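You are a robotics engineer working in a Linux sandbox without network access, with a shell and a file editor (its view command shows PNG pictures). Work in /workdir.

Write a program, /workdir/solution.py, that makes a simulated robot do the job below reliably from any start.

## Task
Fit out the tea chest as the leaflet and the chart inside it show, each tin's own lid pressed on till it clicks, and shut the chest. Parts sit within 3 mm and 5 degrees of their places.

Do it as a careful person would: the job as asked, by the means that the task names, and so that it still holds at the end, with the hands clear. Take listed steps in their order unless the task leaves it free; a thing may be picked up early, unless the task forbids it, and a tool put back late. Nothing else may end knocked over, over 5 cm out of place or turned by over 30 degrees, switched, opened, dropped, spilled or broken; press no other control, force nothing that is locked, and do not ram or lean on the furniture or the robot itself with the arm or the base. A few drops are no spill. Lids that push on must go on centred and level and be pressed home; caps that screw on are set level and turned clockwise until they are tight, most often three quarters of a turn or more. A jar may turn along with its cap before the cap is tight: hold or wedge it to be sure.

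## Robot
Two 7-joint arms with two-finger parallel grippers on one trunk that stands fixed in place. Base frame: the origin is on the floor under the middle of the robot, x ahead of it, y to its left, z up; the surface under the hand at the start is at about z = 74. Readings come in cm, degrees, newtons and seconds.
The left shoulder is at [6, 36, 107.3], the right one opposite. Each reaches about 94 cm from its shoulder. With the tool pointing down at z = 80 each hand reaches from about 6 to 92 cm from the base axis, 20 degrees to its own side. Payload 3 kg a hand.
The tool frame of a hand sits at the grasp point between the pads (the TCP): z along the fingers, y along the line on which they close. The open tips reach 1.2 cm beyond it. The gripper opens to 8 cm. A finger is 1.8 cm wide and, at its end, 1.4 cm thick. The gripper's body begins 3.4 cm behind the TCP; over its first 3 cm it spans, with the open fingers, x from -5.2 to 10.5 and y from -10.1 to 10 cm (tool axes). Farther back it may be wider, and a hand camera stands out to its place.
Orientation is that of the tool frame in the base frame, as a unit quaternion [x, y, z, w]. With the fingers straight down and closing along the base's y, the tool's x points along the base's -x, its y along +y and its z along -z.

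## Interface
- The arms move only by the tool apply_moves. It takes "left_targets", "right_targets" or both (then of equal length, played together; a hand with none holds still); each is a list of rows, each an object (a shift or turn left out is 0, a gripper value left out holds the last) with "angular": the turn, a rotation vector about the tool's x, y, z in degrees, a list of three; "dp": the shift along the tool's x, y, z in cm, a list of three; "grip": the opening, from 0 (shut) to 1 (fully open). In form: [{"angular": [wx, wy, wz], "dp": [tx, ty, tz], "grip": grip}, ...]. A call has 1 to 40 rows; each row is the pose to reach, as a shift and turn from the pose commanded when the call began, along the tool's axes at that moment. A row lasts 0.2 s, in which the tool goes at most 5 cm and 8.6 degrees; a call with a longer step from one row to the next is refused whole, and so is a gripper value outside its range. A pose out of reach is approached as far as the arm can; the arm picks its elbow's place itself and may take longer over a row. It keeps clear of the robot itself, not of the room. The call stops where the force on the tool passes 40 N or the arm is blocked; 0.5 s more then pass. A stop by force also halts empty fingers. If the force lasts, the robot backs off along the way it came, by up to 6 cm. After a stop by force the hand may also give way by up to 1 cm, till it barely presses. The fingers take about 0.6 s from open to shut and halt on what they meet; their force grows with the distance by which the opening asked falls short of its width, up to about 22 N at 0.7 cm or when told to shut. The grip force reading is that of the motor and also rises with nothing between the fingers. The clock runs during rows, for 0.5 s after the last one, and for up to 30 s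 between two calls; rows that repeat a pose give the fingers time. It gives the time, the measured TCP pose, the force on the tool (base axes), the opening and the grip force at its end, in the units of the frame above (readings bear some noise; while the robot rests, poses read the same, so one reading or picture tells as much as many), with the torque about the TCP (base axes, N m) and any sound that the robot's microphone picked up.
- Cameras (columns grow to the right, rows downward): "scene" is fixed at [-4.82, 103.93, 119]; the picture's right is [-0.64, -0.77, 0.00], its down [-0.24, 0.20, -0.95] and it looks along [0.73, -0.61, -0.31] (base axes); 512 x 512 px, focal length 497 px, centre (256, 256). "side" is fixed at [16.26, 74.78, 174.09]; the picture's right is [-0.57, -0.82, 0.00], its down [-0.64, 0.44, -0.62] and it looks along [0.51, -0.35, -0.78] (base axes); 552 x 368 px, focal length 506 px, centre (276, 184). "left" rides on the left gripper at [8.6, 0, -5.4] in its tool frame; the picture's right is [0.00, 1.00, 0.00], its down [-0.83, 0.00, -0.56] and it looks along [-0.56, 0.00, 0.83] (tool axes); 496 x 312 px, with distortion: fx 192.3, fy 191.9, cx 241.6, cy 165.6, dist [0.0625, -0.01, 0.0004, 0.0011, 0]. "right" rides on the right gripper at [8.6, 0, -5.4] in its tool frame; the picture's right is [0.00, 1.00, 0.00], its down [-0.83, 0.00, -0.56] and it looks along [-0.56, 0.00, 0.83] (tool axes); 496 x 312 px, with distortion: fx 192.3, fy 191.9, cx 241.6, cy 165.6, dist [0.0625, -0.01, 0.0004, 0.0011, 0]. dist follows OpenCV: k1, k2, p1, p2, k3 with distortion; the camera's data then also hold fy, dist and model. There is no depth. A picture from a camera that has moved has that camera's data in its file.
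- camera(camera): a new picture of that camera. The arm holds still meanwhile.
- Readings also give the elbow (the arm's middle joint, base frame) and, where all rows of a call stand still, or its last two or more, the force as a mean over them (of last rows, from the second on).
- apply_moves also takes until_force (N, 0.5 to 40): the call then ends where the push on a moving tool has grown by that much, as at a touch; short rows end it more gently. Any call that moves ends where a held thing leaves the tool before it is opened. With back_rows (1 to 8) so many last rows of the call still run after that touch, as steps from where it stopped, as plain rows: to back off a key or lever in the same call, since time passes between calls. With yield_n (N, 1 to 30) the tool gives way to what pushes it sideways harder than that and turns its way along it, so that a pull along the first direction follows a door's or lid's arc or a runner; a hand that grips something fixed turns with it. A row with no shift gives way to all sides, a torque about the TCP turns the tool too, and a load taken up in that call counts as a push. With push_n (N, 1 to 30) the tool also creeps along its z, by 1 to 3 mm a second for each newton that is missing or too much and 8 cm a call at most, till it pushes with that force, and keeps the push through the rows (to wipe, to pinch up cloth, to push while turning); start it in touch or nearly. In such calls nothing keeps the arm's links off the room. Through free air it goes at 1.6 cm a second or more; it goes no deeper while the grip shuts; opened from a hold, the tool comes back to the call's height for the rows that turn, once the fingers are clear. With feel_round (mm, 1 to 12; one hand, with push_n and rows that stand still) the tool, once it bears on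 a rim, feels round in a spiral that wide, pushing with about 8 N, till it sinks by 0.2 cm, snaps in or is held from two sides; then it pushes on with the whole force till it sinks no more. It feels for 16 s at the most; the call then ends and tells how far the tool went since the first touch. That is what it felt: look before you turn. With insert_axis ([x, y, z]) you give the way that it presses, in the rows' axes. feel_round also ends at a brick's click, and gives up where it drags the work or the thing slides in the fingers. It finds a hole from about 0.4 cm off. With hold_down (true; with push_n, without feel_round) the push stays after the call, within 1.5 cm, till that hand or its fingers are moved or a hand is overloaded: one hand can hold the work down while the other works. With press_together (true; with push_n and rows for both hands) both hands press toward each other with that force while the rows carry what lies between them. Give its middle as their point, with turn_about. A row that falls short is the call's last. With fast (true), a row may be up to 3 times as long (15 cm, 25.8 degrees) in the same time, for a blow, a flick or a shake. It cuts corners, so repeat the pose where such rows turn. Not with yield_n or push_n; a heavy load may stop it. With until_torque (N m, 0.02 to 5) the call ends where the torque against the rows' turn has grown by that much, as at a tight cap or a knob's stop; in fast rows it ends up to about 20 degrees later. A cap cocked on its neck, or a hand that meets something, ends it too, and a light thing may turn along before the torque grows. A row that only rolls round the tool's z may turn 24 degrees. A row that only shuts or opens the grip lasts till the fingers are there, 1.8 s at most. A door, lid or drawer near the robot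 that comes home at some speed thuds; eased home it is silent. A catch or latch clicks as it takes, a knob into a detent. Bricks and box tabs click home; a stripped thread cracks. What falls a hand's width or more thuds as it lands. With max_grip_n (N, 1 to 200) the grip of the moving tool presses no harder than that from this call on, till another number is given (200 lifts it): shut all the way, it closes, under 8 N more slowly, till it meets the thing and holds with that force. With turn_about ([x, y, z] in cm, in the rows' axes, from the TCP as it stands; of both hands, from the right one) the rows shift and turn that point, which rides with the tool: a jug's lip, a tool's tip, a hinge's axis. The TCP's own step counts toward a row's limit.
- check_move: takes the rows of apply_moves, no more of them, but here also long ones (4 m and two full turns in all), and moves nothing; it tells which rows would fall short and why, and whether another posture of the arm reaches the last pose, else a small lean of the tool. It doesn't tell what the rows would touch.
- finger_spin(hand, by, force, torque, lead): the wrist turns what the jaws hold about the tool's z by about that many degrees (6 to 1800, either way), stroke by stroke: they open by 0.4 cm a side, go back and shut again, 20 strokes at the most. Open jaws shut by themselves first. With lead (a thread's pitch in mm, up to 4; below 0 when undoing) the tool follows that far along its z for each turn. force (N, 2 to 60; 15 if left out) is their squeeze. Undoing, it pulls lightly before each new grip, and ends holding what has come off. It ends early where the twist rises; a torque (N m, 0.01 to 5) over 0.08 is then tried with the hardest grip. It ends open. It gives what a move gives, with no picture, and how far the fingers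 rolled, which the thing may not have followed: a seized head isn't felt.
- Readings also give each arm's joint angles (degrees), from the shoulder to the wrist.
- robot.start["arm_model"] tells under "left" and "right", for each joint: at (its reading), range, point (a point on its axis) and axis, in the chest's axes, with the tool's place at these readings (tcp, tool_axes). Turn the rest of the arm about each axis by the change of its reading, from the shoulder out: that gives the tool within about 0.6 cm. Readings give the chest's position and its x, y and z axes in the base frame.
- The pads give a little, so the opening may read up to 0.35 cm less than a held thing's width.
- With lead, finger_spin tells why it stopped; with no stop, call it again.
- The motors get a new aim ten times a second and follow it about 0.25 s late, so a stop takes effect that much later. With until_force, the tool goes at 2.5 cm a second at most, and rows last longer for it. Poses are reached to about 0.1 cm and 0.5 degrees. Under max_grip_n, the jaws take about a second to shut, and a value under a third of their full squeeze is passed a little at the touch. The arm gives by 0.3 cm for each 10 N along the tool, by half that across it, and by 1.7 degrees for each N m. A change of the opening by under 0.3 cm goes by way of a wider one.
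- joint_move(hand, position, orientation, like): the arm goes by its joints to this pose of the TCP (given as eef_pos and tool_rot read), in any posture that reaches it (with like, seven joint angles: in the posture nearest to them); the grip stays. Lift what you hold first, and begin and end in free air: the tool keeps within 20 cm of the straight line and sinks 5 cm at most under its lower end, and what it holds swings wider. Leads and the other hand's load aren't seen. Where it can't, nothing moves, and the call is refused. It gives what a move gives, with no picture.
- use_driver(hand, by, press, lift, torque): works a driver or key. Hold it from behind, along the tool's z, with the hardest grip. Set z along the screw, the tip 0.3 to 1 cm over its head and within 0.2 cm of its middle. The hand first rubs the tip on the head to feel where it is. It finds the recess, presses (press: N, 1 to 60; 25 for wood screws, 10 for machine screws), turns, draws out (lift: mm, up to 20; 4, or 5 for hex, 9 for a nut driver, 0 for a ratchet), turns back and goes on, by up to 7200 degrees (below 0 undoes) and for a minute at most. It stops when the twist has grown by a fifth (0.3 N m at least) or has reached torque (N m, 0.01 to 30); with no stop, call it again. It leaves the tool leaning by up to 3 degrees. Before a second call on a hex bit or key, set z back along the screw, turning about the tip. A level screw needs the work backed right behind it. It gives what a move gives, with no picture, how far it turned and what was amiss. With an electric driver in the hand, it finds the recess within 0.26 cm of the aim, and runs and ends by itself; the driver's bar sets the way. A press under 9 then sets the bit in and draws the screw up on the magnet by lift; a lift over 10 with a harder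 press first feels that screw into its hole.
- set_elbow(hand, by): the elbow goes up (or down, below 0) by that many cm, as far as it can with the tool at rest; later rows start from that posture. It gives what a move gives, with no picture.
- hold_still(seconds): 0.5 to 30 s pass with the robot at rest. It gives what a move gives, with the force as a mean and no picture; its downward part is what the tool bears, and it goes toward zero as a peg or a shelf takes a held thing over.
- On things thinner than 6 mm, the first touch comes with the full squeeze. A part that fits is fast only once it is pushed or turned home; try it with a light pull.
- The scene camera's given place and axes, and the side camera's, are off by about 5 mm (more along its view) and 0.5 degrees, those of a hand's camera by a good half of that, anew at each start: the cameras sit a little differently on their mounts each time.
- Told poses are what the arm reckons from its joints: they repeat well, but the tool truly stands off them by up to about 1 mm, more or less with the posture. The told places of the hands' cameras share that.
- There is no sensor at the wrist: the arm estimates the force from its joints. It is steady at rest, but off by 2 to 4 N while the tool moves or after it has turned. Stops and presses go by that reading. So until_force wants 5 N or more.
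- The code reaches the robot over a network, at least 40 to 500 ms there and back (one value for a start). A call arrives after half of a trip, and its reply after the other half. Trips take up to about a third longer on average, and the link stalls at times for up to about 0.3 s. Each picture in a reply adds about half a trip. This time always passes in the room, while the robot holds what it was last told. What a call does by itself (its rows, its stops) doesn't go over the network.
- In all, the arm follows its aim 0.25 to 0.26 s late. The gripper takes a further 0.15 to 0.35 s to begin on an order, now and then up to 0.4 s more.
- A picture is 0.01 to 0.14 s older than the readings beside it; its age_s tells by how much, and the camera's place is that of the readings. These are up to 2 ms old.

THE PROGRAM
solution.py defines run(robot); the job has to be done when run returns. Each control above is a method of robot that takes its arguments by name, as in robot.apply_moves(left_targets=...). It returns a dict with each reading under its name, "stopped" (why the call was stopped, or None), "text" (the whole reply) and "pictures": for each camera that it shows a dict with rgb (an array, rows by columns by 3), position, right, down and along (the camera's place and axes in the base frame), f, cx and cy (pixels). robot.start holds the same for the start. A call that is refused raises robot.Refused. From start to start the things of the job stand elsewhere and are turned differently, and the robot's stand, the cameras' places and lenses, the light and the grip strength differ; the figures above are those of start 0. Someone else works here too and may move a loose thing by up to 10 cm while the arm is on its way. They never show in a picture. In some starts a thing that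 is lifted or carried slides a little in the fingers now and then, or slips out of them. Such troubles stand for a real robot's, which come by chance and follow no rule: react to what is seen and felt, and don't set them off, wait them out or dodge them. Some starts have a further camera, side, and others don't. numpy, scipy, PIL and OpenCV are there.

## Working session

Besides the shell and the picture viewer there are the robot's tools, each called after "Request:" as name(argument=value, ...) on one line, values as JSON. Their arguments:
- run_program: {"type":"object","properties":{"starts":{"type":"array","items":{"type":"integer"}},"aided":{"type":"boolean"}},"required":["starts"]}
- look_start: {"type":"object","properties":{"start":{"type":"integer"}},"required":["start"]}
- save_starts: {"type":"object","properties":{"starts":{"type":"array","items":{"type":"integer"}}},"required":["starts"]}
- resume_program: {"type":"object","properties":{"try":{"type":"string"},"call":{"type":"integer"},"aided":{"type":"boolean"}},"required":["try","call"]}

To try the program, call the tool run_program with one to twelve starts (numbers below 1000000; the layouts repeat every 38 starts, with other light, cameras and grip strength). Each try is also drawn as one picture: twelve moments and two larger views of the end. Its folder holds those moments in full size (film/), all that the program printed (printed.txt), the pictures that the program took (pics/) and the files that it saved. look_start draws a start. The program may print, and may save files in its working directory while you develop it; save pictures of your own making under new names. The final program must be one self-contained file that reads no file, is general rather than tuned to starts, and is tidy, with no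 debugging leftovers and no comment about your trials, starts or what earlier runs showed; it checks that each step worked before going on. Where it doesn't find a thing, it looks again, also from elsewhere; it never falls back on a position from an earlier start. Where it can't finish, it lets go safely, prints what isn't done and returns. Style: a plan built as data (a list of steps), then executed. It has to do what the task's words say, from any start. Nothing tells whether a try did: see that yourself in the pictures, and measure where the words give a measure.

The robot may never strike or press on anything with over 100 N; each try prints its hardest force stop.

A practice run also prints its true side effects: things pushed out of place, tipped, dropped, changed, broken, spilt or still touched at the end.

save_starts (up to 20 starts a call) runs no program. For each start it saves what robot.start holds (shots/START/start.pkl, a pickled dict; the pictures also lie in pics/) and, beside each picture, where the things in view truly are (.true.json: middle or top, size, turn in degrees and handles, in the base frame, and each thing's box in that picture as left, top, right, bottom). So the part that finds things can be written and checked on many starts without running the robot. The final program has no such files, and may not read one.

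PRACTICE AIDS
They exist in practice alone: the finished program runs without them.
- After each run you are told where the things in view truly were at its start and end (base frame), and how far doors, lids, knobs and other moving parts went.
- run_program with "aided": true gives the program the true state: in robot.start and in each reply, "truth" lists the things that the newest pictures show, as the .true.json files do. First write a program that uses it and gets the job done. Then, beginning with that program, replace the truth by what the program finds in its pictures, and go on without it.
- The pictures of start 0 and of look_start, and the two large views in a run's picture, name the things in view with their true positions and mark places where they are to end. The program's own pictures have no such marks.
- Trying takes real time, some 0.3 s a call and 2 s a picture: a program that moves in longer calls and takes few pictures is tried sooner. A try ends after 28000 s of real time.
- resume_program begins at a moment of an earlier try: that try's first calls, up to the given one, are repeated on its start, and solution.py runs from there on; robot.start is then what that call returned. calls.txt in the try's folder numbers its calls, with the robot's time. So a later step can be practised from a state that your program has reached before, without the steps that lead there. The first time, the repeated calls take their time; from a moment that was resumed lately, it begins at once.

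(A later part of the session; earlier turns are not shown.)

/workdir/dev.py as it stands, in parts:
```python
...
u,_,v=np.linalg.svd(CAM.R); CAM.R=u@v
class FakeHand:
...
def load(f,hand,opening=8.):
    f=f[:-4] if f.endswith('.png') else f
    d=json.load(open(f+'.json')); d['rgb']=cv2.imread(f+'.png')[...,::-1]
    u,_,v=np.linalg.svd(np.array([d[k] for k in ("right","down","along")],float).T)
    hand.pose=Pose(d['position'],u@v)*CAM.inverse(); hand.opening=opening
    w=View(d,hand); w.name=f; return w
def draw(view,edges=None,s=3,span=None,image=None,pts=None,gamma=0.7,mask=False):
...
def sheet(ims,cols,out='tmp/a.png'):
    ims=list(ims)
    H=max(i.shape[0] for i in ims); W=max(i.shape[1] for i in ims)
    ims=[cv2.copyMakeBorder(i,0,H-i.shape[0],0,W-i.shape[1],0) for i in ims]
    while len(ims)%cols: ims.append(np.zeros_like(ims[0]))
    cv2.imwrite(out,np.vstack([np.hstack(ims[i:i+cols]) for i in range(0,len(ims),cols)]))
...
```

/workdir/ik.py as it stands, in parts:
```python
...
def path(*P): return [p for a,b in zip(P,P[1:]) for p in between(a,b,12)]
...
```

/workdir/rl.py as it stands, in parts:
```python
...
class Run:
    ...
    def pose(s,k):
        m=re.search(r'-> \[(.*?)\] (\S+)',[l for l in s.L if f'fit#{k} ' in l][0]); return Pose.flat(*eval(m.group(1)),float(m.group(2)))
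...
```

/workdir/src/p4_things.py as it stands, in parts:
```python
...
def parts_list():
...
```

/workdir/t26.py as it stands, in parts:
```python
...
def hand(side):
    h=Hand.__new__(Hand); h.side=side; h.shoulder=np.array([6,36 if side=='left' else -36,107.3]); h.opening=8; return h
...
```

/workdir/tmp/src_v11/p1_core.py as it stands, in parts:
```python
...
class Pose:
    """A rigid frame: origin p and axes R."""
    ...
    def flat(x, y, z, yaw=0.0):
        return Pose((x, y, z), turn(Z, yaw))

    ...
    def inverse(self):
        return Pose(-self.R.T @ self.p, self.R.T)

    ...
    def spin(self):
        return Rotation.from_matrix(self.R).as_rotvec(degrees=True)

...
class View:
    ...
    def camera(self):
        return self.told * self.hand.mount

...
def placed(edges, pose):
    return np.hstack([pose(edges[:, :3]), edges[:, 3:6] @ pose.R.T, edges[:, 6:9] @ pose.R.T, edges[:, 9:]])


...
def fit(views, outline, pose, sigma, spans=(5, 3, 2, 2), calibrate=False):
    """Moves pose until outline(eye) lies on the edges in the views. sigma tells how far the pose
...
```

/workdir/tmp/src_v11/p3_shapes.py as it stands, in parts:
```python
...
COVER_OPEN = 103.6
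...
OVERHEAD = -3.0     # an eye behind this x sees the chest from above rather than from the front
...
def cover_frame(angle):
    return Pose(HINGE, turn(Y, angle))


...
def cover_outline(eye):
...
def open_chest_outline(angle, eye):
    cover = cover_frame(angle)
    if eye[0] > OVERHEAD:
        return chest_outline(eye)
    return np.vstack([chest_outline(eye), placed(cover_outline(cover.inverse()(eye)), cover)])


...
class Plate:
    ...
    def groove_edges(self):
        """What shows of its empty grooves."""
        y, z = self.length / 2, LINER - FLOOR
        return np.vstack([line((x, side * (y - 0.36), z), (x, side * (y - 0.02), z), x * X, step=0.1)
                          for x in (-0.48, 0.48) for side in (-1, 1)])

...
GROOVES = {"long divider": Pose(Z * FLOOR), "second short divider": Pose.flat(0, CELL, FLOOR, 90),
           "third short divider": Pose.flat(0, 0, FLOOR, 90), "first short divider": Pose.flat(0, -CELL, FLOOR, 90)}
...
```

```bash
cd /workdir && cat dev.py; cat src/p1_core.py; sed -n 1,140p src/p3_shapes.py
```

```text
import json, glob, cv2, numpy as np, os, sys
from scipy.spatial.transform import Rotation
def build(parts=None):
    fs=parts or sorted(glob.glob('/workdir/src/p*.py'))
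    return '\n\n'.join(open(f).read() for f in fs)
exec(build())
CAM=Pose((8.6,0,-5.4),np.array([[0,1,0],[-.8277,0,-.5612],[-.5612,0,.8277]]).T)
u,_,v=np.linalg.svd(CAM.R); CAM.R=u@v
class FakeHand:
    def __init__(s,m=None): s.mount=Pose().nudged(np.zeros(6) if m is None else np.array(m,float)); s.opening=8.
def load(f,hand,opening=8.):
    f=f[:-4] if f.endswith('.png') else f
    d=json.load(open(f+'.json')); d['rgb']=cv2.imread(f+'.png')[...,::-1]
    u,_,v=np.linalg.svd(np.array([d[k] for k in ("right","down","along")],float).T)
    hand.pose=Pose(d['position'],u@v)*CAM.inverse(); hand.opening=opening
    w=View(d,hand); w.name=f; return w
def draw(view,edges=None,s=3,span=None,image=None,pts=None,gamma=0.7,mask=False):
    im=cv2.resize(view.rgb[...,::-1],None,fx=s,fy=s,interpolation=cv2.INTER_CUBIC).clip(0,255)
    im=(255*(im/255.)**gamma).astype('uint8').copy()
    if mask: im[cv2.resize(view.free,None,fx=s,fy=s,interpolation=cv2.INTER_NEAREST)==0,2]=200
    def dot(p,c): cv2.circle(im,tuple(int(round(16*((a+.5)*s-.5))) for a in p),14,c,-1,cv2.LINE_AA,4)
    if edges is not None and len(edges):
        if span:
            e,found,ac,ok=match(view,edges,span); ok=ok>MIN_EDGE
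            at=view.project(e[:,:3])
            for p,q,k in zip(at,found,ok): dot(p,(0,255,0) if k and np.linalg.norm(p-q)<1 else (0,0,255))
        else:
            for p in view.project(edges[:,:3]): dot(p,(0,255,0))
    if pts is not None:
        for p in view.project(np.array(pts)).reshape(-1,2): dot(p,(255,255,0))
    im=cv2.rotate(im,cv2.ROTATE_180)
    cv2.putText(im,view.name.split('/')[-1],(5,16),0,0.5,(0,255,255),1)
    return im
def sheet(ims,cols,out='tmp/a.png'):
    ims=list(ims)
    H=max(i.shape[0] for i in ims); W=max(i.shape[1] for i in ims)
    ims=[cv2.copyMakeBorder(i,0,H-i.shape[0],0,W-i.shape[1],0) for i in ims]
    while len(ims)%cols: ims.append(np.zeros_like(ims[0]))
    cv2.imwrite(out,np.vstack([np.hstack(ims[i:i+cols]) for i in range(0,len(ims),cols)]))
def rect(view,o,u,v,ur,vr,ppc,step=1):
    import camlib
    a=np.arange(ur[0],ur[1],1/ppc); b=np.arange(vr[0],vr[1],1/ppc)
    P=np.array(o,float)+a[None,:,None]*np.array(u,float)+b[:,None,None]*np.array(v,float)
    m=view.project(P).astype('float32')
    return camlib.grid(cv2.remap(view.rgb[...,::-1].copy(),m,None,cv2.INTER_CUBIC).clip(0,255).astype('uint8'),ur,vr,ppc,step)
"""Fits out the tea chest: dividers, then tins, honey jar and infuser by the chart, then the lids, and shuts it.

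The left hand does the work. It finds each thing by fitting the thing's outline to the pictures of its camera.
The right hand draws the parts tray into reach, lends its camera, and helps to turn over what has fallen.
PLAN, at the end, lists the steps. A step that goes wrong is tried again after a fresh look at the table.
Lengths are in cm and angles in degrees.
"""
import copy
import functools
import itertools
from dataclasses import dataclass

import cv2
import numpy as np
from scipy.ndimage import uniform_filter
from scipy.optimize import linear_sum_assignment
from scipy.spatial.transform import Rotation

X, Y, Z = np.eye(3)


# ------------------------------------------------------------------ geometry

def unit(v):
    v = np.asarray(v, float)
    return v / np.linalg.norm(v, axis=-1, keepdims=True)


def turn(axis, degrees):
    return Rotation.from_rotvec(unit(axis) * np.radians(degrees)).as_matrix()


def wrap(degrees, period=360.0):
    return (degrees + period / 2) % period - period / 2


class Pose:
    """A rigid frame: origin p and axes R."""

    def __init__(self, p=(0, 0, 0), R=np.eye(3)):
        self.p, self.R = np.array(p, float), R

    @staticmethod
    def flat(x, y, z, yaw=0.0):
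        return Pose((x, y, z), turn(Z, yaw))

    def __call__(self, points):
        return np.asarray(points, float) @ self.R.T + self.p

    def __mul__(self, other):
        return Pose(self(other.p), self.R @ other.R)

    def inverse(self):
        return Pose(-self.R.T @ self.p, self.R.T)

    def moved(self, shift):
        return Pose(self.p + shift, self.R)

    def nudged(self, step):
        """Shifted (cm) and turned (degrees) along and about its own axes."""
        return self * Pose(step[:3], Rotation.from_rotvec(step[3:], degrees=True).as_matrix())

    def spin(self):
        return Rotation.from_matrix(self.R).as_rotvec(degrees=True)

    @property
    def yaw(self):
        return np.degrees(np.arctan2(self.R[1, 0], self.R[0, 0]))

    @property
    def heading(self):
        """The yaw of a tool pose, as tool() takes it."""
        return np.degrees(np.arctan2(-self.R[0, 1] - self.R[1, 0], self.R[1, 1] - self.R[0, 0]))

    @property
    def tilt(self):
        return np.degrees(np.arccos(np.clip(self.R[2, 2], -1, 1)))


def tool(point, yaw=0.0, pitch=0.0):
    """Fingers down and camera towards the robot, then turned by yaw.
    A positive pitch points the fingers away from the camera's side."""
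    return Pose(point, turn(Z, yaw) @ np.diag([-1.0, 1.0, -1.0]) @ turn(Y, -pitch))


def between(start, end, step):
    """Poses along the straight way, at most step cm and twice as many degrees apart."""
    way = start.inverse() * end
    n = int(max(np.linalg.norm(way.p) / step, np.linalg.norm(way.spin()) / (2 * step))) + 1
    return [start.nudged(np.r_[way.p, way.spin()] * (i + 1) / n) for i in range(n)]


def corners(low, high):
    return np.array([[x, y, z] for x in (low[0], high[0]) for y in (low[1], high[1])
                     for z in (low[2], high[2])], float)


# ------------------------------------------------------------------- pictures

class Relief:
    """The heights of some solids, each a frame and a shape, as a map of the table."""

    def __init__(self, solids):
        self.heights = np.zeros((600, 600), np.float32)
        for points in sorted((frame(shape.points()) for frame, shape in solids), key=lambda points: points[:, 2].max()):
            cv2.fillConvexPoly(self.heights, cv2.convexHull(self.cells(points)), points[:, 2].max())

    def cells(self, points):
        return np.clip(np.round((points[..., :2] + (0, 50)) * 4), 0, 599).astype(np.int32)

    def clearance(self, points):
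        cells = self.cells(points)
        return points[..., 2] - self.heights[cells[..., 1], cells[..., 0]]


class View:
    """A hand camera's picture with its lens and the state of the hand."""

    def __init__(self, picture, hand):
        self.hand, self.tool, self.opening = hand, hand.pose, hand.opening
        self.rgb = np.asarray(picture["rgb"], np.float32)
        self.smooth = cv2.GaussianBlur(self.rgb, (0, 0), 0.7)
        u, _, v = np.linalg.svd(np.array([picture[k] for k in ("right", "down", "along")], float).T)
        self.told = Pose(picture["position"], u @ v)
        self.focal = np.array([picture["f"], picture.get("fy", picture["f"])])
        self.centre = np.array([picture["cx"], picture["cy"]]) - 0.5
        self.dist = np.array(picture.get("dist", np.zeros(5)), float)
        self.free, self.relief = self.without_fingers(), None

    @property
    def camera(self):
        return self.told * self.hand.mount

    def project(self, points):
        q = self.camera.inverse()(points)
        depth = np.maximum(q[..., 2], 0.05)
        x, y = np.clip(q[..., 0] / depth, -1.8, 1.8), np.clip(q[..., 1] / depth, -1.8, 1.8)
        k1, k2, p1, p2, k3 = self.dist
        r2 = x * x + y * y
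        gain = 1 + r2 * (k1 + r2 * (k2 + r2 * k3))
        bent = np.stack([x * gain + 2 * p1 * x * y + p2 * (r2 + 2 * x * x),
                         y * gain + p1 * (r2 + 2 * y * y) + 2 * p2 * x * y], -1)
        return bent * self.focal + self.centre

    def blot(self, mask, points):
        cv2.fillConvexPoly(mask, cv2.convexHull(np.round(self.project(points)).astype(np.int32)), 0)

    def without(self, points):
        """The same view with the body round these points left out."""
        view = copy.copy(self)
        view.free = np.ones_like(self.free)
        self.blot(view.free, points)
        view.free = cv2.erode(view.free, np.ones((7, 7), np.uint8)) * self.free
        return view

    def behind(self, solids):
        """The same view without what is hidden by these solids, each a frame and a shape."""
        view = copy.copy(self)
        view.relief, view.free = Relief(solids), self.free.copy()
        return view

    def beyond(self, solids):
        """The same view without the edges of these solids and what they hide."""
        view = self.behind(solids)
        edges = np.vstack([placed(shape.outline(frame.inverse()(self.camera.p)), frame) for frame, shape in solids])
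        edges = edges[view.sees(edges[:, :3])]
        for ends in np.round(view.project(edges[:, None, :3] + edges[:, None, 3:6] * [[-0.25], [0.25]])).astype(int):
            cv2.line(view.free, *ends.tolist(), 0, 3)
        return view

    def without_fingers(self):
        mask = np.ones(self.rgb.shape[:2], np.uint8)
        for side in (-1, 1):
            for low, high in (((-1, -0.1, -0.8), (1, 1.5, 1.3)), ((-1.1, 0.6, -1.7), (1.1, 2.2, -0.5)),
                              ((-1.2, 1.0, -3.4), (1.2, 2.8, -1.5))):
                self.blot(mask, self.tool((corners(low, high) + Y * self.opening / 2) * (1, side, 1)))
        mask[[0, -1]], mask[:, [0, -1]] = 0, 0
        return cv2.erode(mask, np.ones((5, 5), np.uint8))

    def sample(self, image, pixels):
        """Values of an image of this view at an array of pixels; zero outside."""
        flat = pixels.reshape(-1, 2).astype(np.float32)
        padded = np.concatenate([flat, np.zeros((1024 - len(flat) % 1024, 2), np.float32)])
        values = cv2.remap(image, padded.reshape(-1, 1024, 2), None, cv2.INTER_LINEAR)
        return values.reshape(len(padded), -1)[:len(flat)].reshape(pixels.shape[:-1] + image.shape[2:])

    def sees(self, points):
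        seen = self.sample(self.free, self.project(points)) > 0
        if self.relief:
            sight = unit(self.camera.p - points)[..., None, :] * np.arange(1, 9, 0.5)[:, None]
            seen &= self.relief.clearance(points[..., None, :] + sight).min(-1) > 0
        return seen

    def colours(self, points):
        """The colours at those of the points that are in view."""
        return self.sample(self.smooth, self.project(points))[self.sees(points)]


# ------------------------------------------------ fitting outlines to pictures

def line(start, end, bright, signed=True, step=0.4):
    """Edge samples, one a row: place, tangent, way to the brighter side, whether that is known."""
    start, end = np.asarray(start, float), np.asarray(end, float)
    n = max(2, int(np.linalg.norm(end - start) / step))
    places = start + np.outer((np.arange(n) + 0.5) / n, end - start)
    return np.hstack([places, np.tile([*unit(end - start), *bright, signed], (n, 1))])


def ring(centre, radius, outward, signed=True, n=40):
    """Samples of a level circle; outward is 1 where it is brighter outside, -1 where inside."""
    a = np.arange(n) * 2 * np.pi / n
    out = np.stack([np.cos(a), np.sin(a), 0 * a], 1)
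    return np.hstack([centre + radius * out, np.cross(Z, out), outward * out, np.full((n, 1), signed)])


def placed(edges, pose):
    return np.hstack([pose(edges[:, :3]), edges[:, 3:6] @ pose.R.T, edges[:, 6:9] @ pose.R.T, edges[:, 9:]])


def unsigned(edges):
    return np.hstack([edges[:, :9], 0 * edges[:, 9:]])


def box_edges(low, high, eye):
    """Yields start, end and the two faces' normals, each with whether it faces the eye."""
    bounds = np.array([low, high], float)
    for along in range(3):
        i, j = (k for k in range(3) if k != along)
        for a in (0, 1):
            for b in (0, 1):
                ends = bounds.copy()
                ends[:, i], ends[:, j] = bounds[a, i], bounds[b, j]
                normals = np.eye(3)[i] * (2 * a - 1), np.eye(3)[j] * (2 * b - 1)
                yield ends[0], ends[1], [(n, n @ unit(eye - ends.mean(0))) for n in normals]


@dataclass
class Fit:
    pose: Pose
    seen: int       # number of the samples in view
    count: int      # number of those that lie on an edge

    @property
    def support(self):
        return self.count / max(self.seen, 1)


def match(view, edges, span):
    """Looks across each sample, up to span pixels, for the edge in the picture.
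    Gives the samples in view, the pixels found, the way across, and how strong the edge is."""
    edges = edges[view.sees(edges[:, :3])]
    if not len(edges):
        return edges, np.zeros((0, 2)), np.zeros((0, 2)), np.zeros(0)
    at = view.project(edges[:, :3])
    along = unit(view.project(edges[:, :3] + 0.02 * edges[:, 3:6]) - at + 1e-9)
    across = along[:, ::-1] * (1, -1)
    brighter = view.project(edges[:, :3] + 0.02 * edges[:, 6:9]) - at
    across *= np.where(np.sum(across * brighter, 1) < 0, -1, 1)[:, None]
    steps = np.arange(-span - 1.5, span + 1.6, 0.5)
    grid = (at[:, None, None] + steps[:, None, None] * across[:, None, None]
            + np.array([-1.0, 0, 1])[:, None] * along[:, None, None])
    profile = view.sample(view.smooth, grid).mean(2).reshape(len(at), len(steps), -1)
    slope, steps = (profile[:, 4:] - profile[:, :-4]) / 2, steps[2:-2]
    strength = np.where(edges[:, 9:] > 0, slope.mean(2), np.sqrt((slope ** 2).mean(2)))
    left, mid, right = strength[:, :-2], strength[:, 1:-1], strength[:, 2:]
    peaks = np.where((mid >= left) & (mid > right), mid, 0)
    best = np.argmax(peaks / (1 + (steps[1:-1] / span) ** 2), 1)
    row = np.arange(len(at)), best
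    shift = 0.25 * (right[row] - left[row]) / np.maximum(2 * mid[row] - left[row] - right[row], 1e-6)
    found = at + (steps[1:-1][best] + np.clip(shift, -0.5, 0.5))[:, None] * across
    return edges, found, across, peaks[row] * view.sample(view.free, found)


MIN_EDGE = 1.6


def fit(views, outline, pose, sigma, spans=(5, 3, 2, 2), calibrate=False):
    """Moves pose until outline(eye) lies on the edges in the views. sigma tells how far the pose
    may be off along and about its axes. With calibrate, the camera's mount is fitted along."""
    hand, sigma = views[0].hand, np.array([*sigma, *(MOUNT_SIGMA if calibrate else [0] * 6)], float)
    free, first, mount = sigma > 0, pose, hand.mount
    x = np.zeros(np.count_nonzero(sigma))

    def apply(x):
        step = np.zeros(12)
        step[free] = x * sigma[free]
        hand.mount = mount.nudged(step[6:])
        return first.nudged(step[:6])

    def misses(x):
        now = apply(x)
        return np.concatenate([np.sum((view.project(now(places)) - found) * across, 1)
                               for view, places, found, across in pairs])

    for span in spans:
        pairs, seen, back = [], 0, pose.inverse()
        for view in views:
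            edges, found, across, strength = match(view, placed(outline(back(view.camera.p)), pose), span)
            ok = strength > MIN_EDGE
            pairs.append((view, back(edges[ok, :3]), found[ok], across[ok]))
            seen += len(edges)
        for _ in range(4):
            miss = misses(x)
            slopes = np.stack([misses(x + 1e-3 * e) - miss for e in np.eye(len(x))], 1) / 1e-3
            weighted = slopes.T / (1 + (miss / (0.22 * span)) ** 2) ** 2
            x = x - np.linalg.solve(weighted @ slopes + np.eye(len(x)), weighted @ miss + x)
        pose = apply(x)
    return Fit(pose, seen, np.count_nonzero(np.abs(misses(x)) < 1.0))


def best_fit(views, outline, guesses, sigma, spans):
    return max((fit(views, outline, guess, sigma, spans) for guess in guesses), key=lambda found: found.count)


def around(pose, distance):
    """The pose, and six more that lie so far from it on the level."""
    return [pose, *(pose.moved(turn(Z, yaw) @ X * distance) for yaw in range(0, 360, 60))]


def evidence(views, outline, pose, slack):
    """For each sample in view, how clear an edge (0 to 1) lies within slack pixels of it."""
    hits = []
    for view in views:
        edges, found, _, strength = match(view, placed(outline(pose.inverse()(view.camera.p)), pose), int(slack) + 1)
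        hits += list(strength * (np.linalg.norm(found - view.project(edges[:, :3]), axis=1) < slack))
    return np.tanh(np.array(hits) / 5)


MOUNT_SIGMA = (0.5, 0.5, 0.7, 0.5, 0.5, 0.5)
# ------------------------------------------------------- searching the table

AREA = np.array([[40.0, -35.0], [100.0, 85.0]])
DENSITY = 3     # grid points per cm


def level_grid(z, low, high):
    xs, ys = (np.arange(a, b, 1 / DENSITY) for a, b in zip(low, high))
    return np.stack([*np.meshgrid(xs, ys, indexing="ij"), np.full((len(xs), len(ys)), z)], -1)


def edge_field(views, grid):
    """The edges on a level grid: strength and twice the direction as complex numbers."""
    total, weight = 0, 0.5
    for view in views:
        pixels = view.project(grid)
        plane = cv2.GaussianBlur(view.sample(view.smooth, pixels), (0, 0), 0.6)
        dx, dy = np.gradient(plane, axis=(0, 1))
        slope = dx + 1j * dy
        seen = cv2.erode(view.sample(view.free, pixels), np.ones((3, 3), np.uint8))
        if view.relief:
            seen *= view.relief.clearance(grid) > 0.25
        near = seen * np.clip(unit(view.camera.p - grid)[..., 2], 0, 1) ** 2
        edges = seen * (slope ** 2).sum(2) / ((np.abs(slope) ** 2).sum(2) + 80)
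        grain = uniform_filter(edges, 3 * DENSITY) / (uniform_filter(1.0 * seen, 3 * DENSITY) + 0.01)
        total = total + near * (edges - grain)
        weight = weight + near
    return (total / weight).astype(np.complex64)


def search(views, outline, stances, area=AREA, count=4, apart=3, layer=0.01):
    """The likeliest poses in the area for a thing in one of the stances, which are poses over the origin.
    Its outline is taken as seen from above, and compared with the views in layers so thick."""
    shapes = [placed(outline(stance.inverse()(Z * 200)), stance) for stance in stances]
    shapes = [edges[np.abs(edges[:, 5]) < 0.8] for edges in shapes]
    pad = int(max(np.abs(edges[:, :2]).max() for edges in shapes)) + 1
    field = functools.cache(lambda level: edge_field(views, level_grid(level * layer, area[0] - pad, area[1] + pad)))
    rows, columns = np.round((area[1] - area[0]) * DENSITY).astype(int)
    best, chosen = np.full((rows, columns), -1, np.float32), np.zeros((rows, columns), int)
    for k, edges in enumerate(shapes):
        cells = np.round(np.c_[(edges[:, :2] + pad) * DENSITY, edges[:, 2] / layer]).astype(int).tolist()
        ways = (-(edges[:, 3] - 1j * edges[:, 4]) ** 2 / np.linalg.norm(edges[:, 3:5], axis=1).sum()).tolist()
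        score = sum(field(level)[i:i + rows, j:j + columns] * way for (i, j, level), way in zip(cells, ways)).real
        chosen[score > best] = k
        best = np.maximum(best, score)
    peaks = np.argwhere(best == cv2.dilate(best, np.ones((apart * DENSITY,) * 2, np.uint8)))
    peaks = sorted(peaks, key=lambda ij: -best[tuple(ij)])[:count]
    return [stances[chosen[tuple(ij)]].moved((*(area[0] + ij / DENSITY), 0)) for ij in peaks]


def upright(z, yaws=(0,)):
    return [Pose.flat(0, 0, z, yaw) for yaw in yaws]


# ---------------------------------------------------- the things and their shapes

# The chest's frame lies on the table under its middle, with x towards the hinge.
CHEST_HALF = (6.92, 13.07)
RIM, LINER, FLOOR = 5.4, 5.19, 1.0
LINER_HALF = (5.88, 12.09)
CELL = 6.2
HINGE = (7.05, 0, 5.45)
COVER_OPEN = 103.6
COVER_LOW, COVER_HIGH = (-13.85, -13.07, 0.05), (-0.16, 13.07, 3.22)
OVERHEAD = -3.0     # an eye behind this x sees the chest from above rather than from the front
CHART_DEPTH = 2.75
CHART_DISCS = {(row, column): (-up, (1.5 - column) * 5.91, CHART_DEPTH)
               for row, up in enumerate((10.53, 4.92)) for column in range(4)}


def cover_frame(angle):
    return Pose(HINGE, turn(Y, angle))


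def chest_outline(eye):
    (x, y), (inner_x, inner_y), edges = CHEST_HALF, LINER_HALF, []
    for start, end, ((n1, facing1), (n2, facing2)) in box_edges((-x, -y, 0.23), (x, y, RIM), eye):
        if start[1] != end[1] and (start[0] > 0 or eye[0] > OVERHEAD):
            continue
        if (facing1 > 0) != (facing2 > 0):
            edges.append(line(start, end, n1 + n2, step=0.7))
        elif facing1 > 0 and n2[2] > 0:
            edges.append(line(start, end, -n1, step=0.7))
    for side in (-1, 1):
        if side > 0 or eye[0] > OVERHEAD:
            for low in np.arange(-2, 2) * CELL + 0.7:
                edges.append(line((side * inner_x, low, LINER), (side * inner_x, low + 4.8, LINER), side * X, step=0.7))
        if eye[1] * side < inner_y - 2:
            for low in (-5.2, 0.7):
                edges.append(line((low, side * inner_y, LINER), (low + 4.5, side * inner_y, LINER), side * Y, step=0.7))
    return np.vstack(edges)


def cover_outline(eye):
    edges = []
    for start, end, ((n1, facing1), (n2, facing2)) in box_edges(COVER_LOW, COVER_HIGH, eye):
        if min(start[0], end[0]) > -1 or eye[2] > 0 and end[2] == COVER_LOW[2]:
            continue
        if (facing1 > 0) != (facing2 > 0):
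            edges.append(line(start, end, n1 + n2, step=0.7))
        elif facing1 > 0 and n2[2] > 0:
            edges.append(line(start, end, -n1, step=0.7))
    if eye[2] < -4:
        edges += [ring(centre, 1.48, 1, n=16) for centre in CHART_DISCS.values()]
        edges.append(line((-1.28, -11, CHART_DEPTH), (-1.28, 11, CHART_DEPTH), -X, step=0.7))
    return np.vstack(edges)


def open_chest_outline(angle, eye):
    cover = cover_frame(angle)
    if eye[0] > OVERHEAD:
        return chest_outline(eye)
    return np.vstack([chest_outline(eye), placed(cover_outline(cover.inverse()(eye)), cover)])


def rectangle(x, y, z):
    points = np.array([(-x, -y, z), (x, -y, z), (x, y, z), (-x, y, z)])
    return np.vstack([line(a, b, unit(a + b - 2 * z * Z), step=0.8) for a, b in zip(points, np.roll(points, 1, 0))])


def block(low, high, step):
    """Points all over the faces of a box."""
    axes = [np.linspace(a, b, int(np.ceil((b - a) / step)) + 1) for a, b in zip(low, high)]
    points = np.stack(np.meshgrid(*axes), -1).reshape(-1, 3)
    return points[np.any(np.isclose(points, low) | np.isclose(points, high), 1)]


@dataclass(frozen=True)
class Box:
    low: tuple
    high: tuple

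    def gap(self, points):
        return np.max(np.maximum(self.low - points, points - self.high), -1)

    def points(self):
        return corners(self.low, self.high)

    def outline(self, eye):
        return np.vstack([line(start, end, n1 + n2, False) for start, end, ((n1, facing1), (n2, facing2))
```

```bash
cd /workdir && python - <<'E'
import cv2,numpy as np
def sh(run,ns,out,cols=3):
    ims=[cv2.imread(f'runs/{run}/pics/{n:03d}_left.png') for n in ns]
    for im,n in zip(ims,ns): cv2.putText(im,str(n),(5,20),0,0.7,(0,255,255),2)
    while len(ims)%cols: ims.append(ims[0]*0)
    cv2.imwrite(out,np.vstack([np.hstack(ims[i:i+cols]) for i in range(0,len(ims),cols)]))
sh('038_start36',[556,564,566,579,581,584,620,627,603],'tmp/a.png')
sh('038_start39',[50,54,65,67,69,72,74,76,81],'tmp/b.png')
E
```

```text
(no output)
```

View /workdir/tmp/a.png

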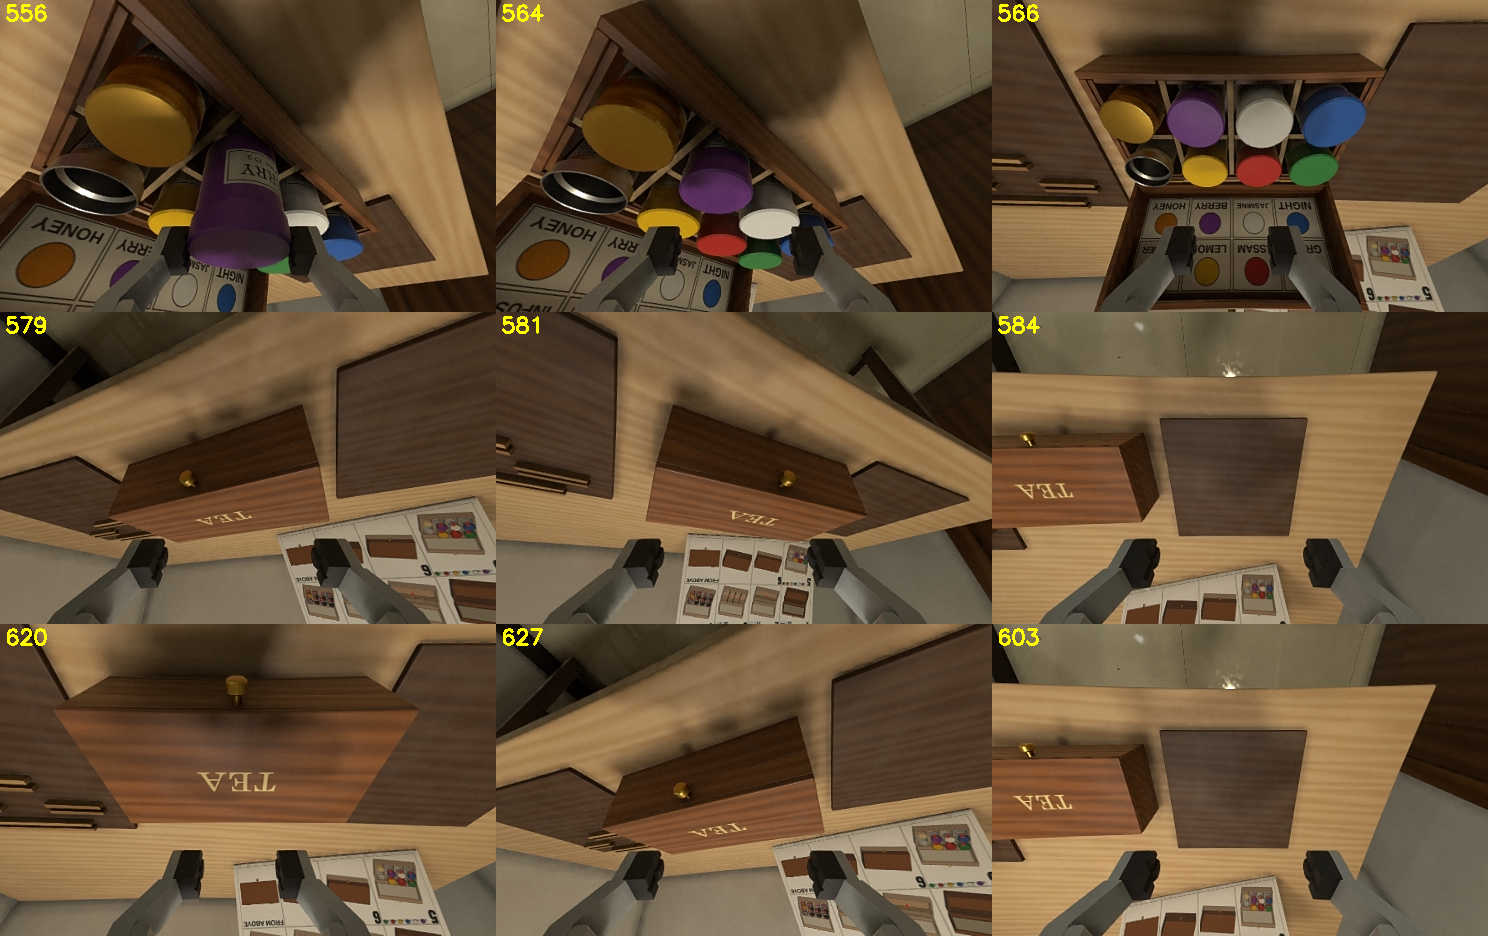

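View /workdir/tmp/b.png

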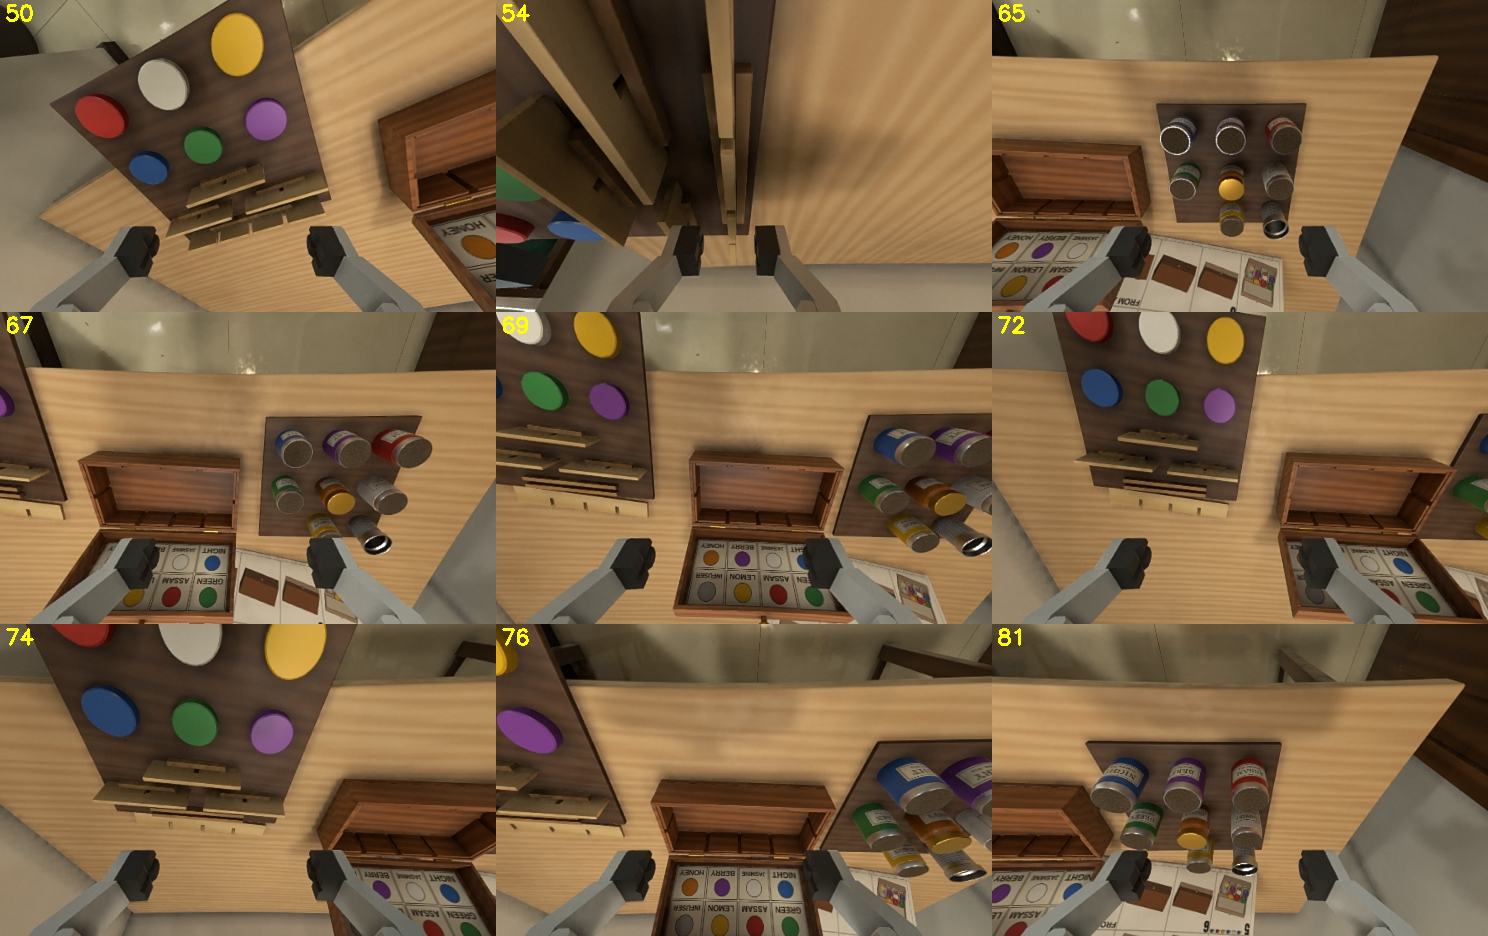

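```bash
cd /workdir && sed -n 140,355p src/p3_shapes.py; cat src/p2_hand.py
```

```text
        return np.vstack([line(start, end, n1 + n2, False) for start, end, ((n1, facing1), (n2, facing2))
                          in box_edges(self.low, self.high, eye) if max(facing1, facing2) > 0])


@dataclass
class Grip:
    """A way to take a thing, in the thing's frame."""
    pose: Pose
    width: float
    askew: float = 0        # the angle between the pads and the thing's faces
    settled: Pose = None    # the pose once the shut fingers have turned the thing


@dataclass(frozen=True)
class Round:
    """A turned thing; its frame lies in the middle of its foot."""
    height: float
    radius: float
    top: tuple          # radius and height of the top's edge
    rings: tuple        # the same for the edges that show on the near side
    walls: tuple        # radius, lower and upper end of its straight parts
    hollow: float = 0   # how deep it is hollow underneath
    inside: tuple = ()  # radius and height of the edges that show through its open top

    def gap(self, points):
        return np.maximum(np.hypot(points[..., 0], points[..., 1]) - self.radius,
                          np.abs(points[..., 2] - self.height / 2) - self.height / 2)

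    def points(self, hidden=0.0):
        return np.vstack([ring(Z * z, self.radius, 1, n=16)[:, :3] for z in (hidden, self.height)])

    def core(self):
        return np.vstack([ring(Z * z, self.radius - 0.7, 1, n=8)[:, :3] for z in (0.7, self.height - 0.7)])

    def template(self):
        return np.vstack([ring(Z * z, r, 1, n=24) for r, z in (self.top, *self.rings)])

    def attitudes(self):
        """How it may come to rest, either way up."""
        return [np.eye(3)] + [turn(Z, yaw) @ turn(Y, tilt) for yaw in range(0, 180, 15)
                              for tilt in (-60, -35, -15, 15, 35, 60, 90)]

    def grips(self):
        """Across its width from any side: at its top from over that, otherwise at or near its foot."""
        bite, ways = min(self.height - 1.65, 0.8), list(itertools.product(range(0, 360, 15), range(-180, 180, 15)))
        poses = [tool(Z * (self.height - bite if abs(pitch) <= 30 else bite), yaw, pitch) for yaw, pitch in ways]
        poses += [tool(Z * z, yaw, pitch) * Pose(Z * -0.7) for z in (0.9, 2.2) for yaw, pitch in ways
                  if 60 <= abs(pitch) <= 120 and z < self.height / 2]
        return [Grip(pose, 2 * self.radius) for pose in poses]

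    def marks(self, eye):
        """The edges that tell which way up it is."""
        edges = [ring(Z * z, r, 1, False) for r, z in self.inside if eye[2] > self.height]
        edges += [ring(Z * self.hollow, self.radius - 0.3, -1)] if self.hollow > 0 > eye[2] else []
        edges = np.vstack([np.zeros((0, 10)), *edges])
        return edges[unit(edges[:, :2]) @ eye[:2] < -0.4 * np.hypot(*eye[:2])]

    def outline(self, eye, hidden=0.0):
        """The edges above the height hidden."""
        edges, reach = [], np.hypot(*eye[:2])
        for r, z in (self.top, *self.rings):
            samples = ring(Z * z, r, 1, False)
            in_full = eye[2] > z if z == self.top[1] else eye[2] < 0 and z < 0.3
            edges.append(samples[in_full | (samples[:, 6:8] @ eye[:2] > r + 0.15 * reach)])
        for r, low, high in self.walls:
            if reach > 1.5 * r:
                for side in (-1, 1):
                    out = turn(Z, side * np.degrees(np.arccos(r / reach))) @ unit(eye * (1, 1, 0))
                    edges.append(line(r * out + Z * low, r * out + Z * high, out, False, step=0.3))
        edges = np.vstack(edges)
        return edges[edges[:, 2] >= hidden]


@dataclass(frozen=True)
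class Plate:
    """A divider; its frame lies in the middle of its lower edge, with y along it."""
    length: float
    slots: tuple        # y and z of the middles of its slots
    offset: float       # how far from its middle it is gripped
    height: float = 4.0
    radius: float = 0.3

    def bounds(self, hidden=0.0):
        return (-self.radius, -self.length / 2, hidden), (self.radius, self.length / 2, self.height)

    def gap(self, points):
        return Box(*self.bounds()).gap(points)

    def points(self):
        return block(*self.bounds(), 2.0)

    def core(self):
        return np.array([(0, y, z) for y in np.arange(1 - self.length / 2, self.length / 2) for z in (0.7, 2, 3.3)])

    def attitudes(self):
        """How it may come to rest, either way up."""
        return [turn(Z, yaw) @ turn(X, rise / self.length) @ turn(Y, roll) for rise in range(-640, 641, 160)
                for yaw in np.arange(0, 180, 90 / self.length) for roll in range(-60, 91, 30)]

    def grips(self):
        """By one of its long edges, or from edge to edge, at either side of its middle."""
        grips, half = [], self.height / 2
        places = [y for y in (-9.3, -7.5, -4.2, -3.2, 3.2, 4.2, 7.5, 9.3) if abs(y) < self.length / 2]
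        for y, roll, yaw, pitch in itertools.product(places, range(0, 360, 15), (-90, 90), range(-20, 21, 10)):
            middle, askew = Pose((0, y, half)), wrap(roll, 180)
            if abs(askew) <= 45:
                square = middle * Pose(R=turn(Y, roll - askew)) * tool(Z * (half - 0.5), yaw, pitch)
                grips.append(Grip(Pose(square.p, turn(Y, askew) @ square.R), 1.2, abs(askew), square))
            else:
                askew = 90 - abs(askew)
                tips = 0.95 + 0.012 * abs(pitch) - half * np.sin(np.radians(askew))
                grips.append(Grip(middle * Pose(R=turn(Y, roll)) * tool(Z * tips, yaw, pitch), self.height, askew))
        return grips

    def marks(self, eye):
        """The edges that tell which way up it is: those of its slots."""
        edges = [np.zeros((0, 10))]
        for middle, z in self.slots:
            if abs(eye[0]) > 2 * abs(eye[1] - middle):
                for side in (-1, 1):
                    x, y = -self.radius * np.sign(eye[0] * side * (eye[1] - middle)), middle + 0.35 * side
                    edges.append(line((x, y, z - 0.65), (x, y, z + 0.65), side * Y, step=0.3))
        return np.vstack(edges)

    def groove_edges(self):
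        """What shows of its empty grooves."""
        y, z = self.length / 2, LINER - FLOOR
        return np.vstack([line((x, side * (y - 0.36), z), (x, side * (y - 0.02), z), x * X, step=0.1)
                          for x in (-0.48, 0.48) for side in (-1, 1)])

    def top_edges(self):
        """What shows of it between the cells."""
        return np.vstack([line((x, y - 1.8, self.height), (x, y + 1.8, self.height), -x * X, step=0.6)
                          for x in (-self.radius, self.radius)
                          for y in np.arange(CELL / 2 - self.length // CELL * CELL / 2, self.length / 2, CELL)])

    def outline(self, eye, hidden=0.0):
        """The edges above the height hidden."""
        slots = unsigned(self.marks(eye))
        edges = [slots[slots[:, 2] > 2]]
        for start, end, ((n1, facing1), (n2, facing2)) in box_edges(*self.bounds(hidden), eye):
            step = 0.3 if start[1] == end[1] else 0.5
            if (facing1 > 0) != (facing2 > 0) and not (hidden and end[2] == hidden):
                edges.append(line(start, end, n1 + n2, False, step))
            elif facing1 > 0.3 and n2[2] and facing2 > 0.3:
                edges.append(line(start, end, n2, True, step))
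        return np.vstack(edges)


TIN = Round(6.2, 2.5, (2.19, 6.25), ((2.27, 4.94), (2.5, 0.11)), ((2.52, 0.4, 4.8),))
JAR = Round(6.4, 2.4, (2.27, 6.4), ((2.27, 5.32), (2.35, 0.22)), ((2.37, 0.6, 4.2),))
INFUSER = Round(6.6, 2.5, (2.37, 6.61), ((2.28, 4.88),), ((2.49, 5.5, 6.4), (2.25, 0.8, 4.0)),
                inside=((2.1, 6.0), (1.95, 5.4)))
LID = Round(1.4, 2.65, (2.62, 1.35), ((2.59, 0.05),), ((2.6, 0.2, 1.2),), 1.05)
SEALED_TIN = Round(6.6, 2.65, (2.62, 6.55), ((2.59, 5.25), (2.5, 0.11)), ((2.6, 5.4, 6.4), (2.52, 0.4, 4.8)))
LONG = Plate(24.9, ((-CELL, 3.05), (0, 3.05), (CELL, 3.05)), 1.7)
SHORT = Plate(12.5, ((0, 0.95),), 2.0)
CHEST_BOX = Box((-CHEST_HALF[0], -CHEST_HALF[1], 0), (*CHEST_HALF, RIM))
CHEST_PARTS = [Box(CHEST_BOX.low, (*CHEST_HALF, FLOOR)),
               Box(CHEST_BOX.low, (-LINER_HALF[0], CHEST_HALF[1], RIM)),
               Box(CHEST_BOX.low, (CHEST_HALF[0], -LINER_HALF[1], RIM)),
               Box((LINER_HALF[0], -CHEST_HALF[1], 0), CHEST_BOX.high),
               Box((-CHEST_HALF[0], LINER_HALF[1], 0), CHEST_BOX.high)]
TABLE = Box((-99, -99, -9), (99, 99, 0))
KNOB, KNOB_WIDTH = np.array([-15.15, 0, 1.7]), 1.5
COVER_BOXES = [Box((-14.2, -13.4, CHART_DEPTH), (0, 13.4, 3.8)), Box((-14.2, -13.4, 0), (-13.25, 13.4, 3.8)),
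               Box((-14.2, 12.5, 0), (0, 13.4, 3.8)), Box((-14.2, -13.4, 0), (0, -12.5, 3.8)),
               Box(KNOB - (0.5, 0.7, 0.7), KNOB + (1.0, 0.7, 0.7))]

# The parts tray's frame lies on the table under its middle, with x towards the long divider.
TRAY_HALF = (15.5, 14.5)
TRAY_TOP = 0.9
RAIL_HEIGHT, RAILS_WIDTH = 1.2, 2.3
HOLDERS = {"long divider": (13.73, 0), "first short divider": (3.7, 0),
           "second short divider": (8.73, 7.5), "third short divider": (8.73, -7.5)}
TRAY_BOARD = Box((-TRAY_HALF[0], -TRAY_HALF[1], 0), (*TRAY_HALF, TRAY_TOP))
RAILS = [Box((x + side - 0.4, y - 0.3 * plate.length, TRAY_TOP),
             (x + side + 0.4, y + 0.3 * plate.length, TRAY_TOP + RAIL_HEIGHT))
         for (x, y), plate in zip(HOLDERS.values(), (LONG, SHORT, SHORT, SHORT)) for side in (-0.75, 0.75)]
GROOVES = {"long divider": Pose(Z * FLOOR), "second short divider": Pose.flat(0, CELL, FLOOR, 90),
           "third short divider": Pose.flat(0, 0, FLOOR, 90), "first short divider": Pose.flat(0, -CELL, FLOOR, 90)}

HAND_BODY = [Box((-1.7, -10.1, -10), (1.7, 10.1, -3.4)), Box((-2.5, -8.0, -10), (2.5, 8.0, -3.4)),
             Box((-3.15, -5.0, -10), (3.15, 5.0, -3.4)), Box((-5.2, -1.3, -8), (-3.15, 1.3, -3.4)),
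             Box((6.0, -2.2, -9), (10.3, 2.2, -4.0)), Box((-4.5, -4.5, -22), (4.5, 4.5, -10))]
FINGER = [Box((-0.9, 0, -0.6), (0.9, 1.4, 1.2)), Box((-1.0, 0.9, -3.4), (1.0, 2.5, -1.2))]
BODY_POINTS = np.vstack([block(box.low, box.high, step)
                         for box, step in zip(HAND_BODY, (1.2, 1.5, 1.5, 1.5, 1.2, 2.3))])
FINGER_POINTS = np.vstack([block(box.low, box.high, step) for box, step in zip(FINGER, (0.6, 0.8))])


def finger_frames(opening):
    return [Pose(R=turn(Z, yaw)) * Pose(Y * opening / 2) for yaw in (0, 180)]


def hand_points(opening):
    return np.vstack([BODY_POINTS, *(frame(FINGER_POINTS) for frame in finger_frames(opening))])


def hand_solids(pose, opening):
    fingers = [(pose * frame, box) for frame in finger_frames(opening) for box in FINGER]
    return [(pose, box) for box in HAND_BODY] + fingers


def gap(points, solids):
    """The least gap between the points and some solids, each a frame and a shape."""
    return min(shape.gap(frame.inverse()(points)).min() for frame, shape in solids)


def tray_outline(dividers, eye=None):
    edges = [rectangle(*TRAY_HALF, TRAY_TOP)]
    for name in dividers:
        frame = Pose((*HOLDERS[name], TRAY_TOP))
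        plate = LONG if name.startswith("long") else SHORT
        edges.append(placed(plate.outline(frame.inverse()(eye), RAIL_HEIGHT), frame))
    return np.vstack(edges)
# ---------------------------------------------------------------------- hands

class Hand:
    """One arm with its gripper and camera."""

    def __init__(self, robot, side):
        self.robot, self.side, self.mount = robot, side, Pose()
        self.shoulder = np.add(robot.start["chest position"], (6, 36 if side == "left" else -36, 0))
        self.read(robot.start)

    def read(self, reply):
        self.pose = Pose(reply[f"{self.side}_eef_pos"],
                         Rotation.from_quat(reply[f"{self.side}_tool_rot"]).as_matrix())
        self.opening = reply[f"{self.side}_grip_width"]
        self.force = np.array(reply[f"{self.side}_wrist_force"], float)
        self.stopped, self.text = reply["stopped"], reply["text"]
        self.heard = " ".join(row for row in reply["text"].splitlines() if row.startswith("heard"))

    def clicked(self):
        return "snap" in self.heard or "click" in self.heard

    def play(self, rows, **options):
        try:
            self.read(self.robot.apply_moves(**{f"{self.side}_targets": rows}, **options))
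        except self.robot.Refused as refusal:
            self.stopped = f"refused ({refusal})"
        return not self.stopped

    def move(self, *goals, opening=None, step=4.0, **options):
        """Goes through the goals in straight lines, step cm a row. Tells whether it got through."""
        poses = [self.pose]
        for goal in goals:
            rolled = self.roll(goal) - self.roll(poses[-1])
            if abs(rolled) > 140:
                poses += between(poses[-1], tool((poses[-1].p + goal.p) / 2, poses[-1].heading + rolled / 2), step)
            poses += between(poses[-1], goal, step)
        grip = {} if opening is None else {"grip": opening / 8}
        for first in range(1, len(poses), 40):
            ways = [self.pose.inverse() * pose for pose in poses[first:first + 40]]
            if not self.play([{"dp": w.p.tolist(), "angular": w.spin().tolist(), **grip} for w in ways], **options):
                return False
            if np.linalg.norm(self.pose.p - poses[:first + 40][-1].p) > 1.5:
                self.stopped = "short of its goal"
                return False
        return True

    def feel(self, goal, slack):
        """Goes gently to the goal and tells whether it met nothing. The force reading drifts,
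        so it goes on twice more where it stops farther than slack from the goal."""
        for _ in range(3):
            through = self.move(goal, step=0.25, until_force=5)
            if through or np.linalg.norm(self.pose.p - goal.p) < slack:
                break
        return through

    def settle(self, goal):
        """Takes out what a move has left of its way."""
        for _ in range(2):
            miss = self.pose.inverse() * goal
            if np.linalg.norm(miss.p) < 0.08 and np.linalg.norm(miss.spin()) < 0.4:
                break
            self.move(self.pose.nudged(0.7 * np.r_[miss.p, miss.spin()]), step=1.0)

    def grip(self, opening, **options):
        self.play([{"grip": opening / 8}], **options)

    def look(self):
        return View(self.robot.camera(camera=self.side)["pictures"][self.side], self)

    def spare_reach(self, pose):
        """How much farther (cm) the arm could stretch at this pose; less where the wrist is near its stop."""
        wrist = pose((0, 0, -20.7)) - self.shoulder
        along = wrist @ pose.R[:, 2]
        return min(71.2 - np.hypot(along, np.sqrt(wrist @ wrist - along ** 2) - 8.8), (160 - abs(self.roll(pose))) / 3)

    def roll(self, pose):
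        """How far the wrist is rolled from the middle of its range at this pose."""
        x, y, _ = pose.p - self.shoulder
        return wrap(pose.heading - np.degrees(np.arctan2(y, x)) + 45 * np.sign(self.shoulder[1]))
```

```bash
cd /workdir && cat > off.py <<'E'
from dev import *
def calib(run,x,y,yaw,hand):
    fs=sorted(f for f in glob.glob(f'runs/{run}/pics/*_left.png') if not os.path.basename(f).startswith('000'))[:9]
    views=[load(f,hand) for f in fs]
    def outline(eye):
        e=[open_chest_outline(COVER_OPEN,eye)]
        if eye[0]>OVERHEAD: e+=[placed(parts_list()[n].shape.groove_edges(),p) for n,p in GROOVES.items()]
        return np.vstack(e)
    c=Pose.flat(x,y,74,yaw+90)
    for sp in ((8,6,4,3),(3,2,1.5)): f=fit(views,outline,c,(1,1,0,0,0,3),sp,calibrate=True); c=f.pose
    print('calib',c.p,c.yaw,f.support,hand.mount.p,hand.mount.spin())
    return c
def pic(run,n,hand,op=8.): return load(f'runs/{run}/pics/{n:03d}_left.png',hand,op)
E
python - <<'E'
from off import *
h=FakeHand(); c=calib('038_start36',69.2,28.7,-88,h)
c=Pose.flat(69.38,28.8,74,c.yaw)
views=[pic('038_start36',n,h) for n in (579,581)]
fits=[fit(views, cover_outline, c * cover_frame(angle), (0.2, 0.2, 0, 0, 2, 0)) for angle in range(0, 110, 3)]
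for a,f in zip(range(0,110,3),fits): print(a,round((c.inverse()*f.pose).spin()[1],1),f.seen,f.count,round(f.support,2))
sheet([draw(v,placed(cover_outline(f.pose.inverse()(v.camera.p)),f.pose),1.5,1.5) for f in (fits[0],max(fits,key=lambda f:f.support)) for v in views],2)
E
```

```text
calib [69.19395423 28.82927423 74.        ] 1.7785950968073314 0.827020202020202 [ 0.0413908  -0.26391827 -0.388376  ] [0.05984774 0.31525983 0.00841215]
0 -0.2 149 106 0.71
3 2.8 144 83 0.58
6 6.0 143 81 0.57
9 9.2 140 67 0.48
12 12.0 125 71 0.57
15 14.7 122 67 0.55
18 18.6 116 76 0.66
21 20.9 62 14 0.23
24 23.9 54 6 0.11
27 26.9 104 26 0.25
30 29.8 101 35 0.35
33 32.5 380 133 0.35
36 35.5 374 123 0.33
39 39.3 372 112 0.3
42 41.0 374 103 0.28
45 43.9 374 90 0.24
48 48.0 385 89 0.23
51 51.3 387 96 0.25
54 53.1 392 92 0.23
57 57.3 396 96 0.24
60 58.5 396 92 0.23
63 61.7 395 98 0.25
66 64.2 394 111 0.28
69 65.9 391 95 0.24
72 71.9 393 43 0.11
75 74.9 400 51 0.13
78 77.7 402 54 0.13
81 81.4 407 54 0.13
84 83.5 414 54 0.13
87 86.2 416 61 0.15
90 90.6 412 55 0.13
93 93.9 411 59 0.14
96 96.3 409 60 0.15
99 99.3 408 49 0.12
102 103.1 411 61 0.15
105 105.7 409 73 0.18
108 108.8 409 71 0.17
```

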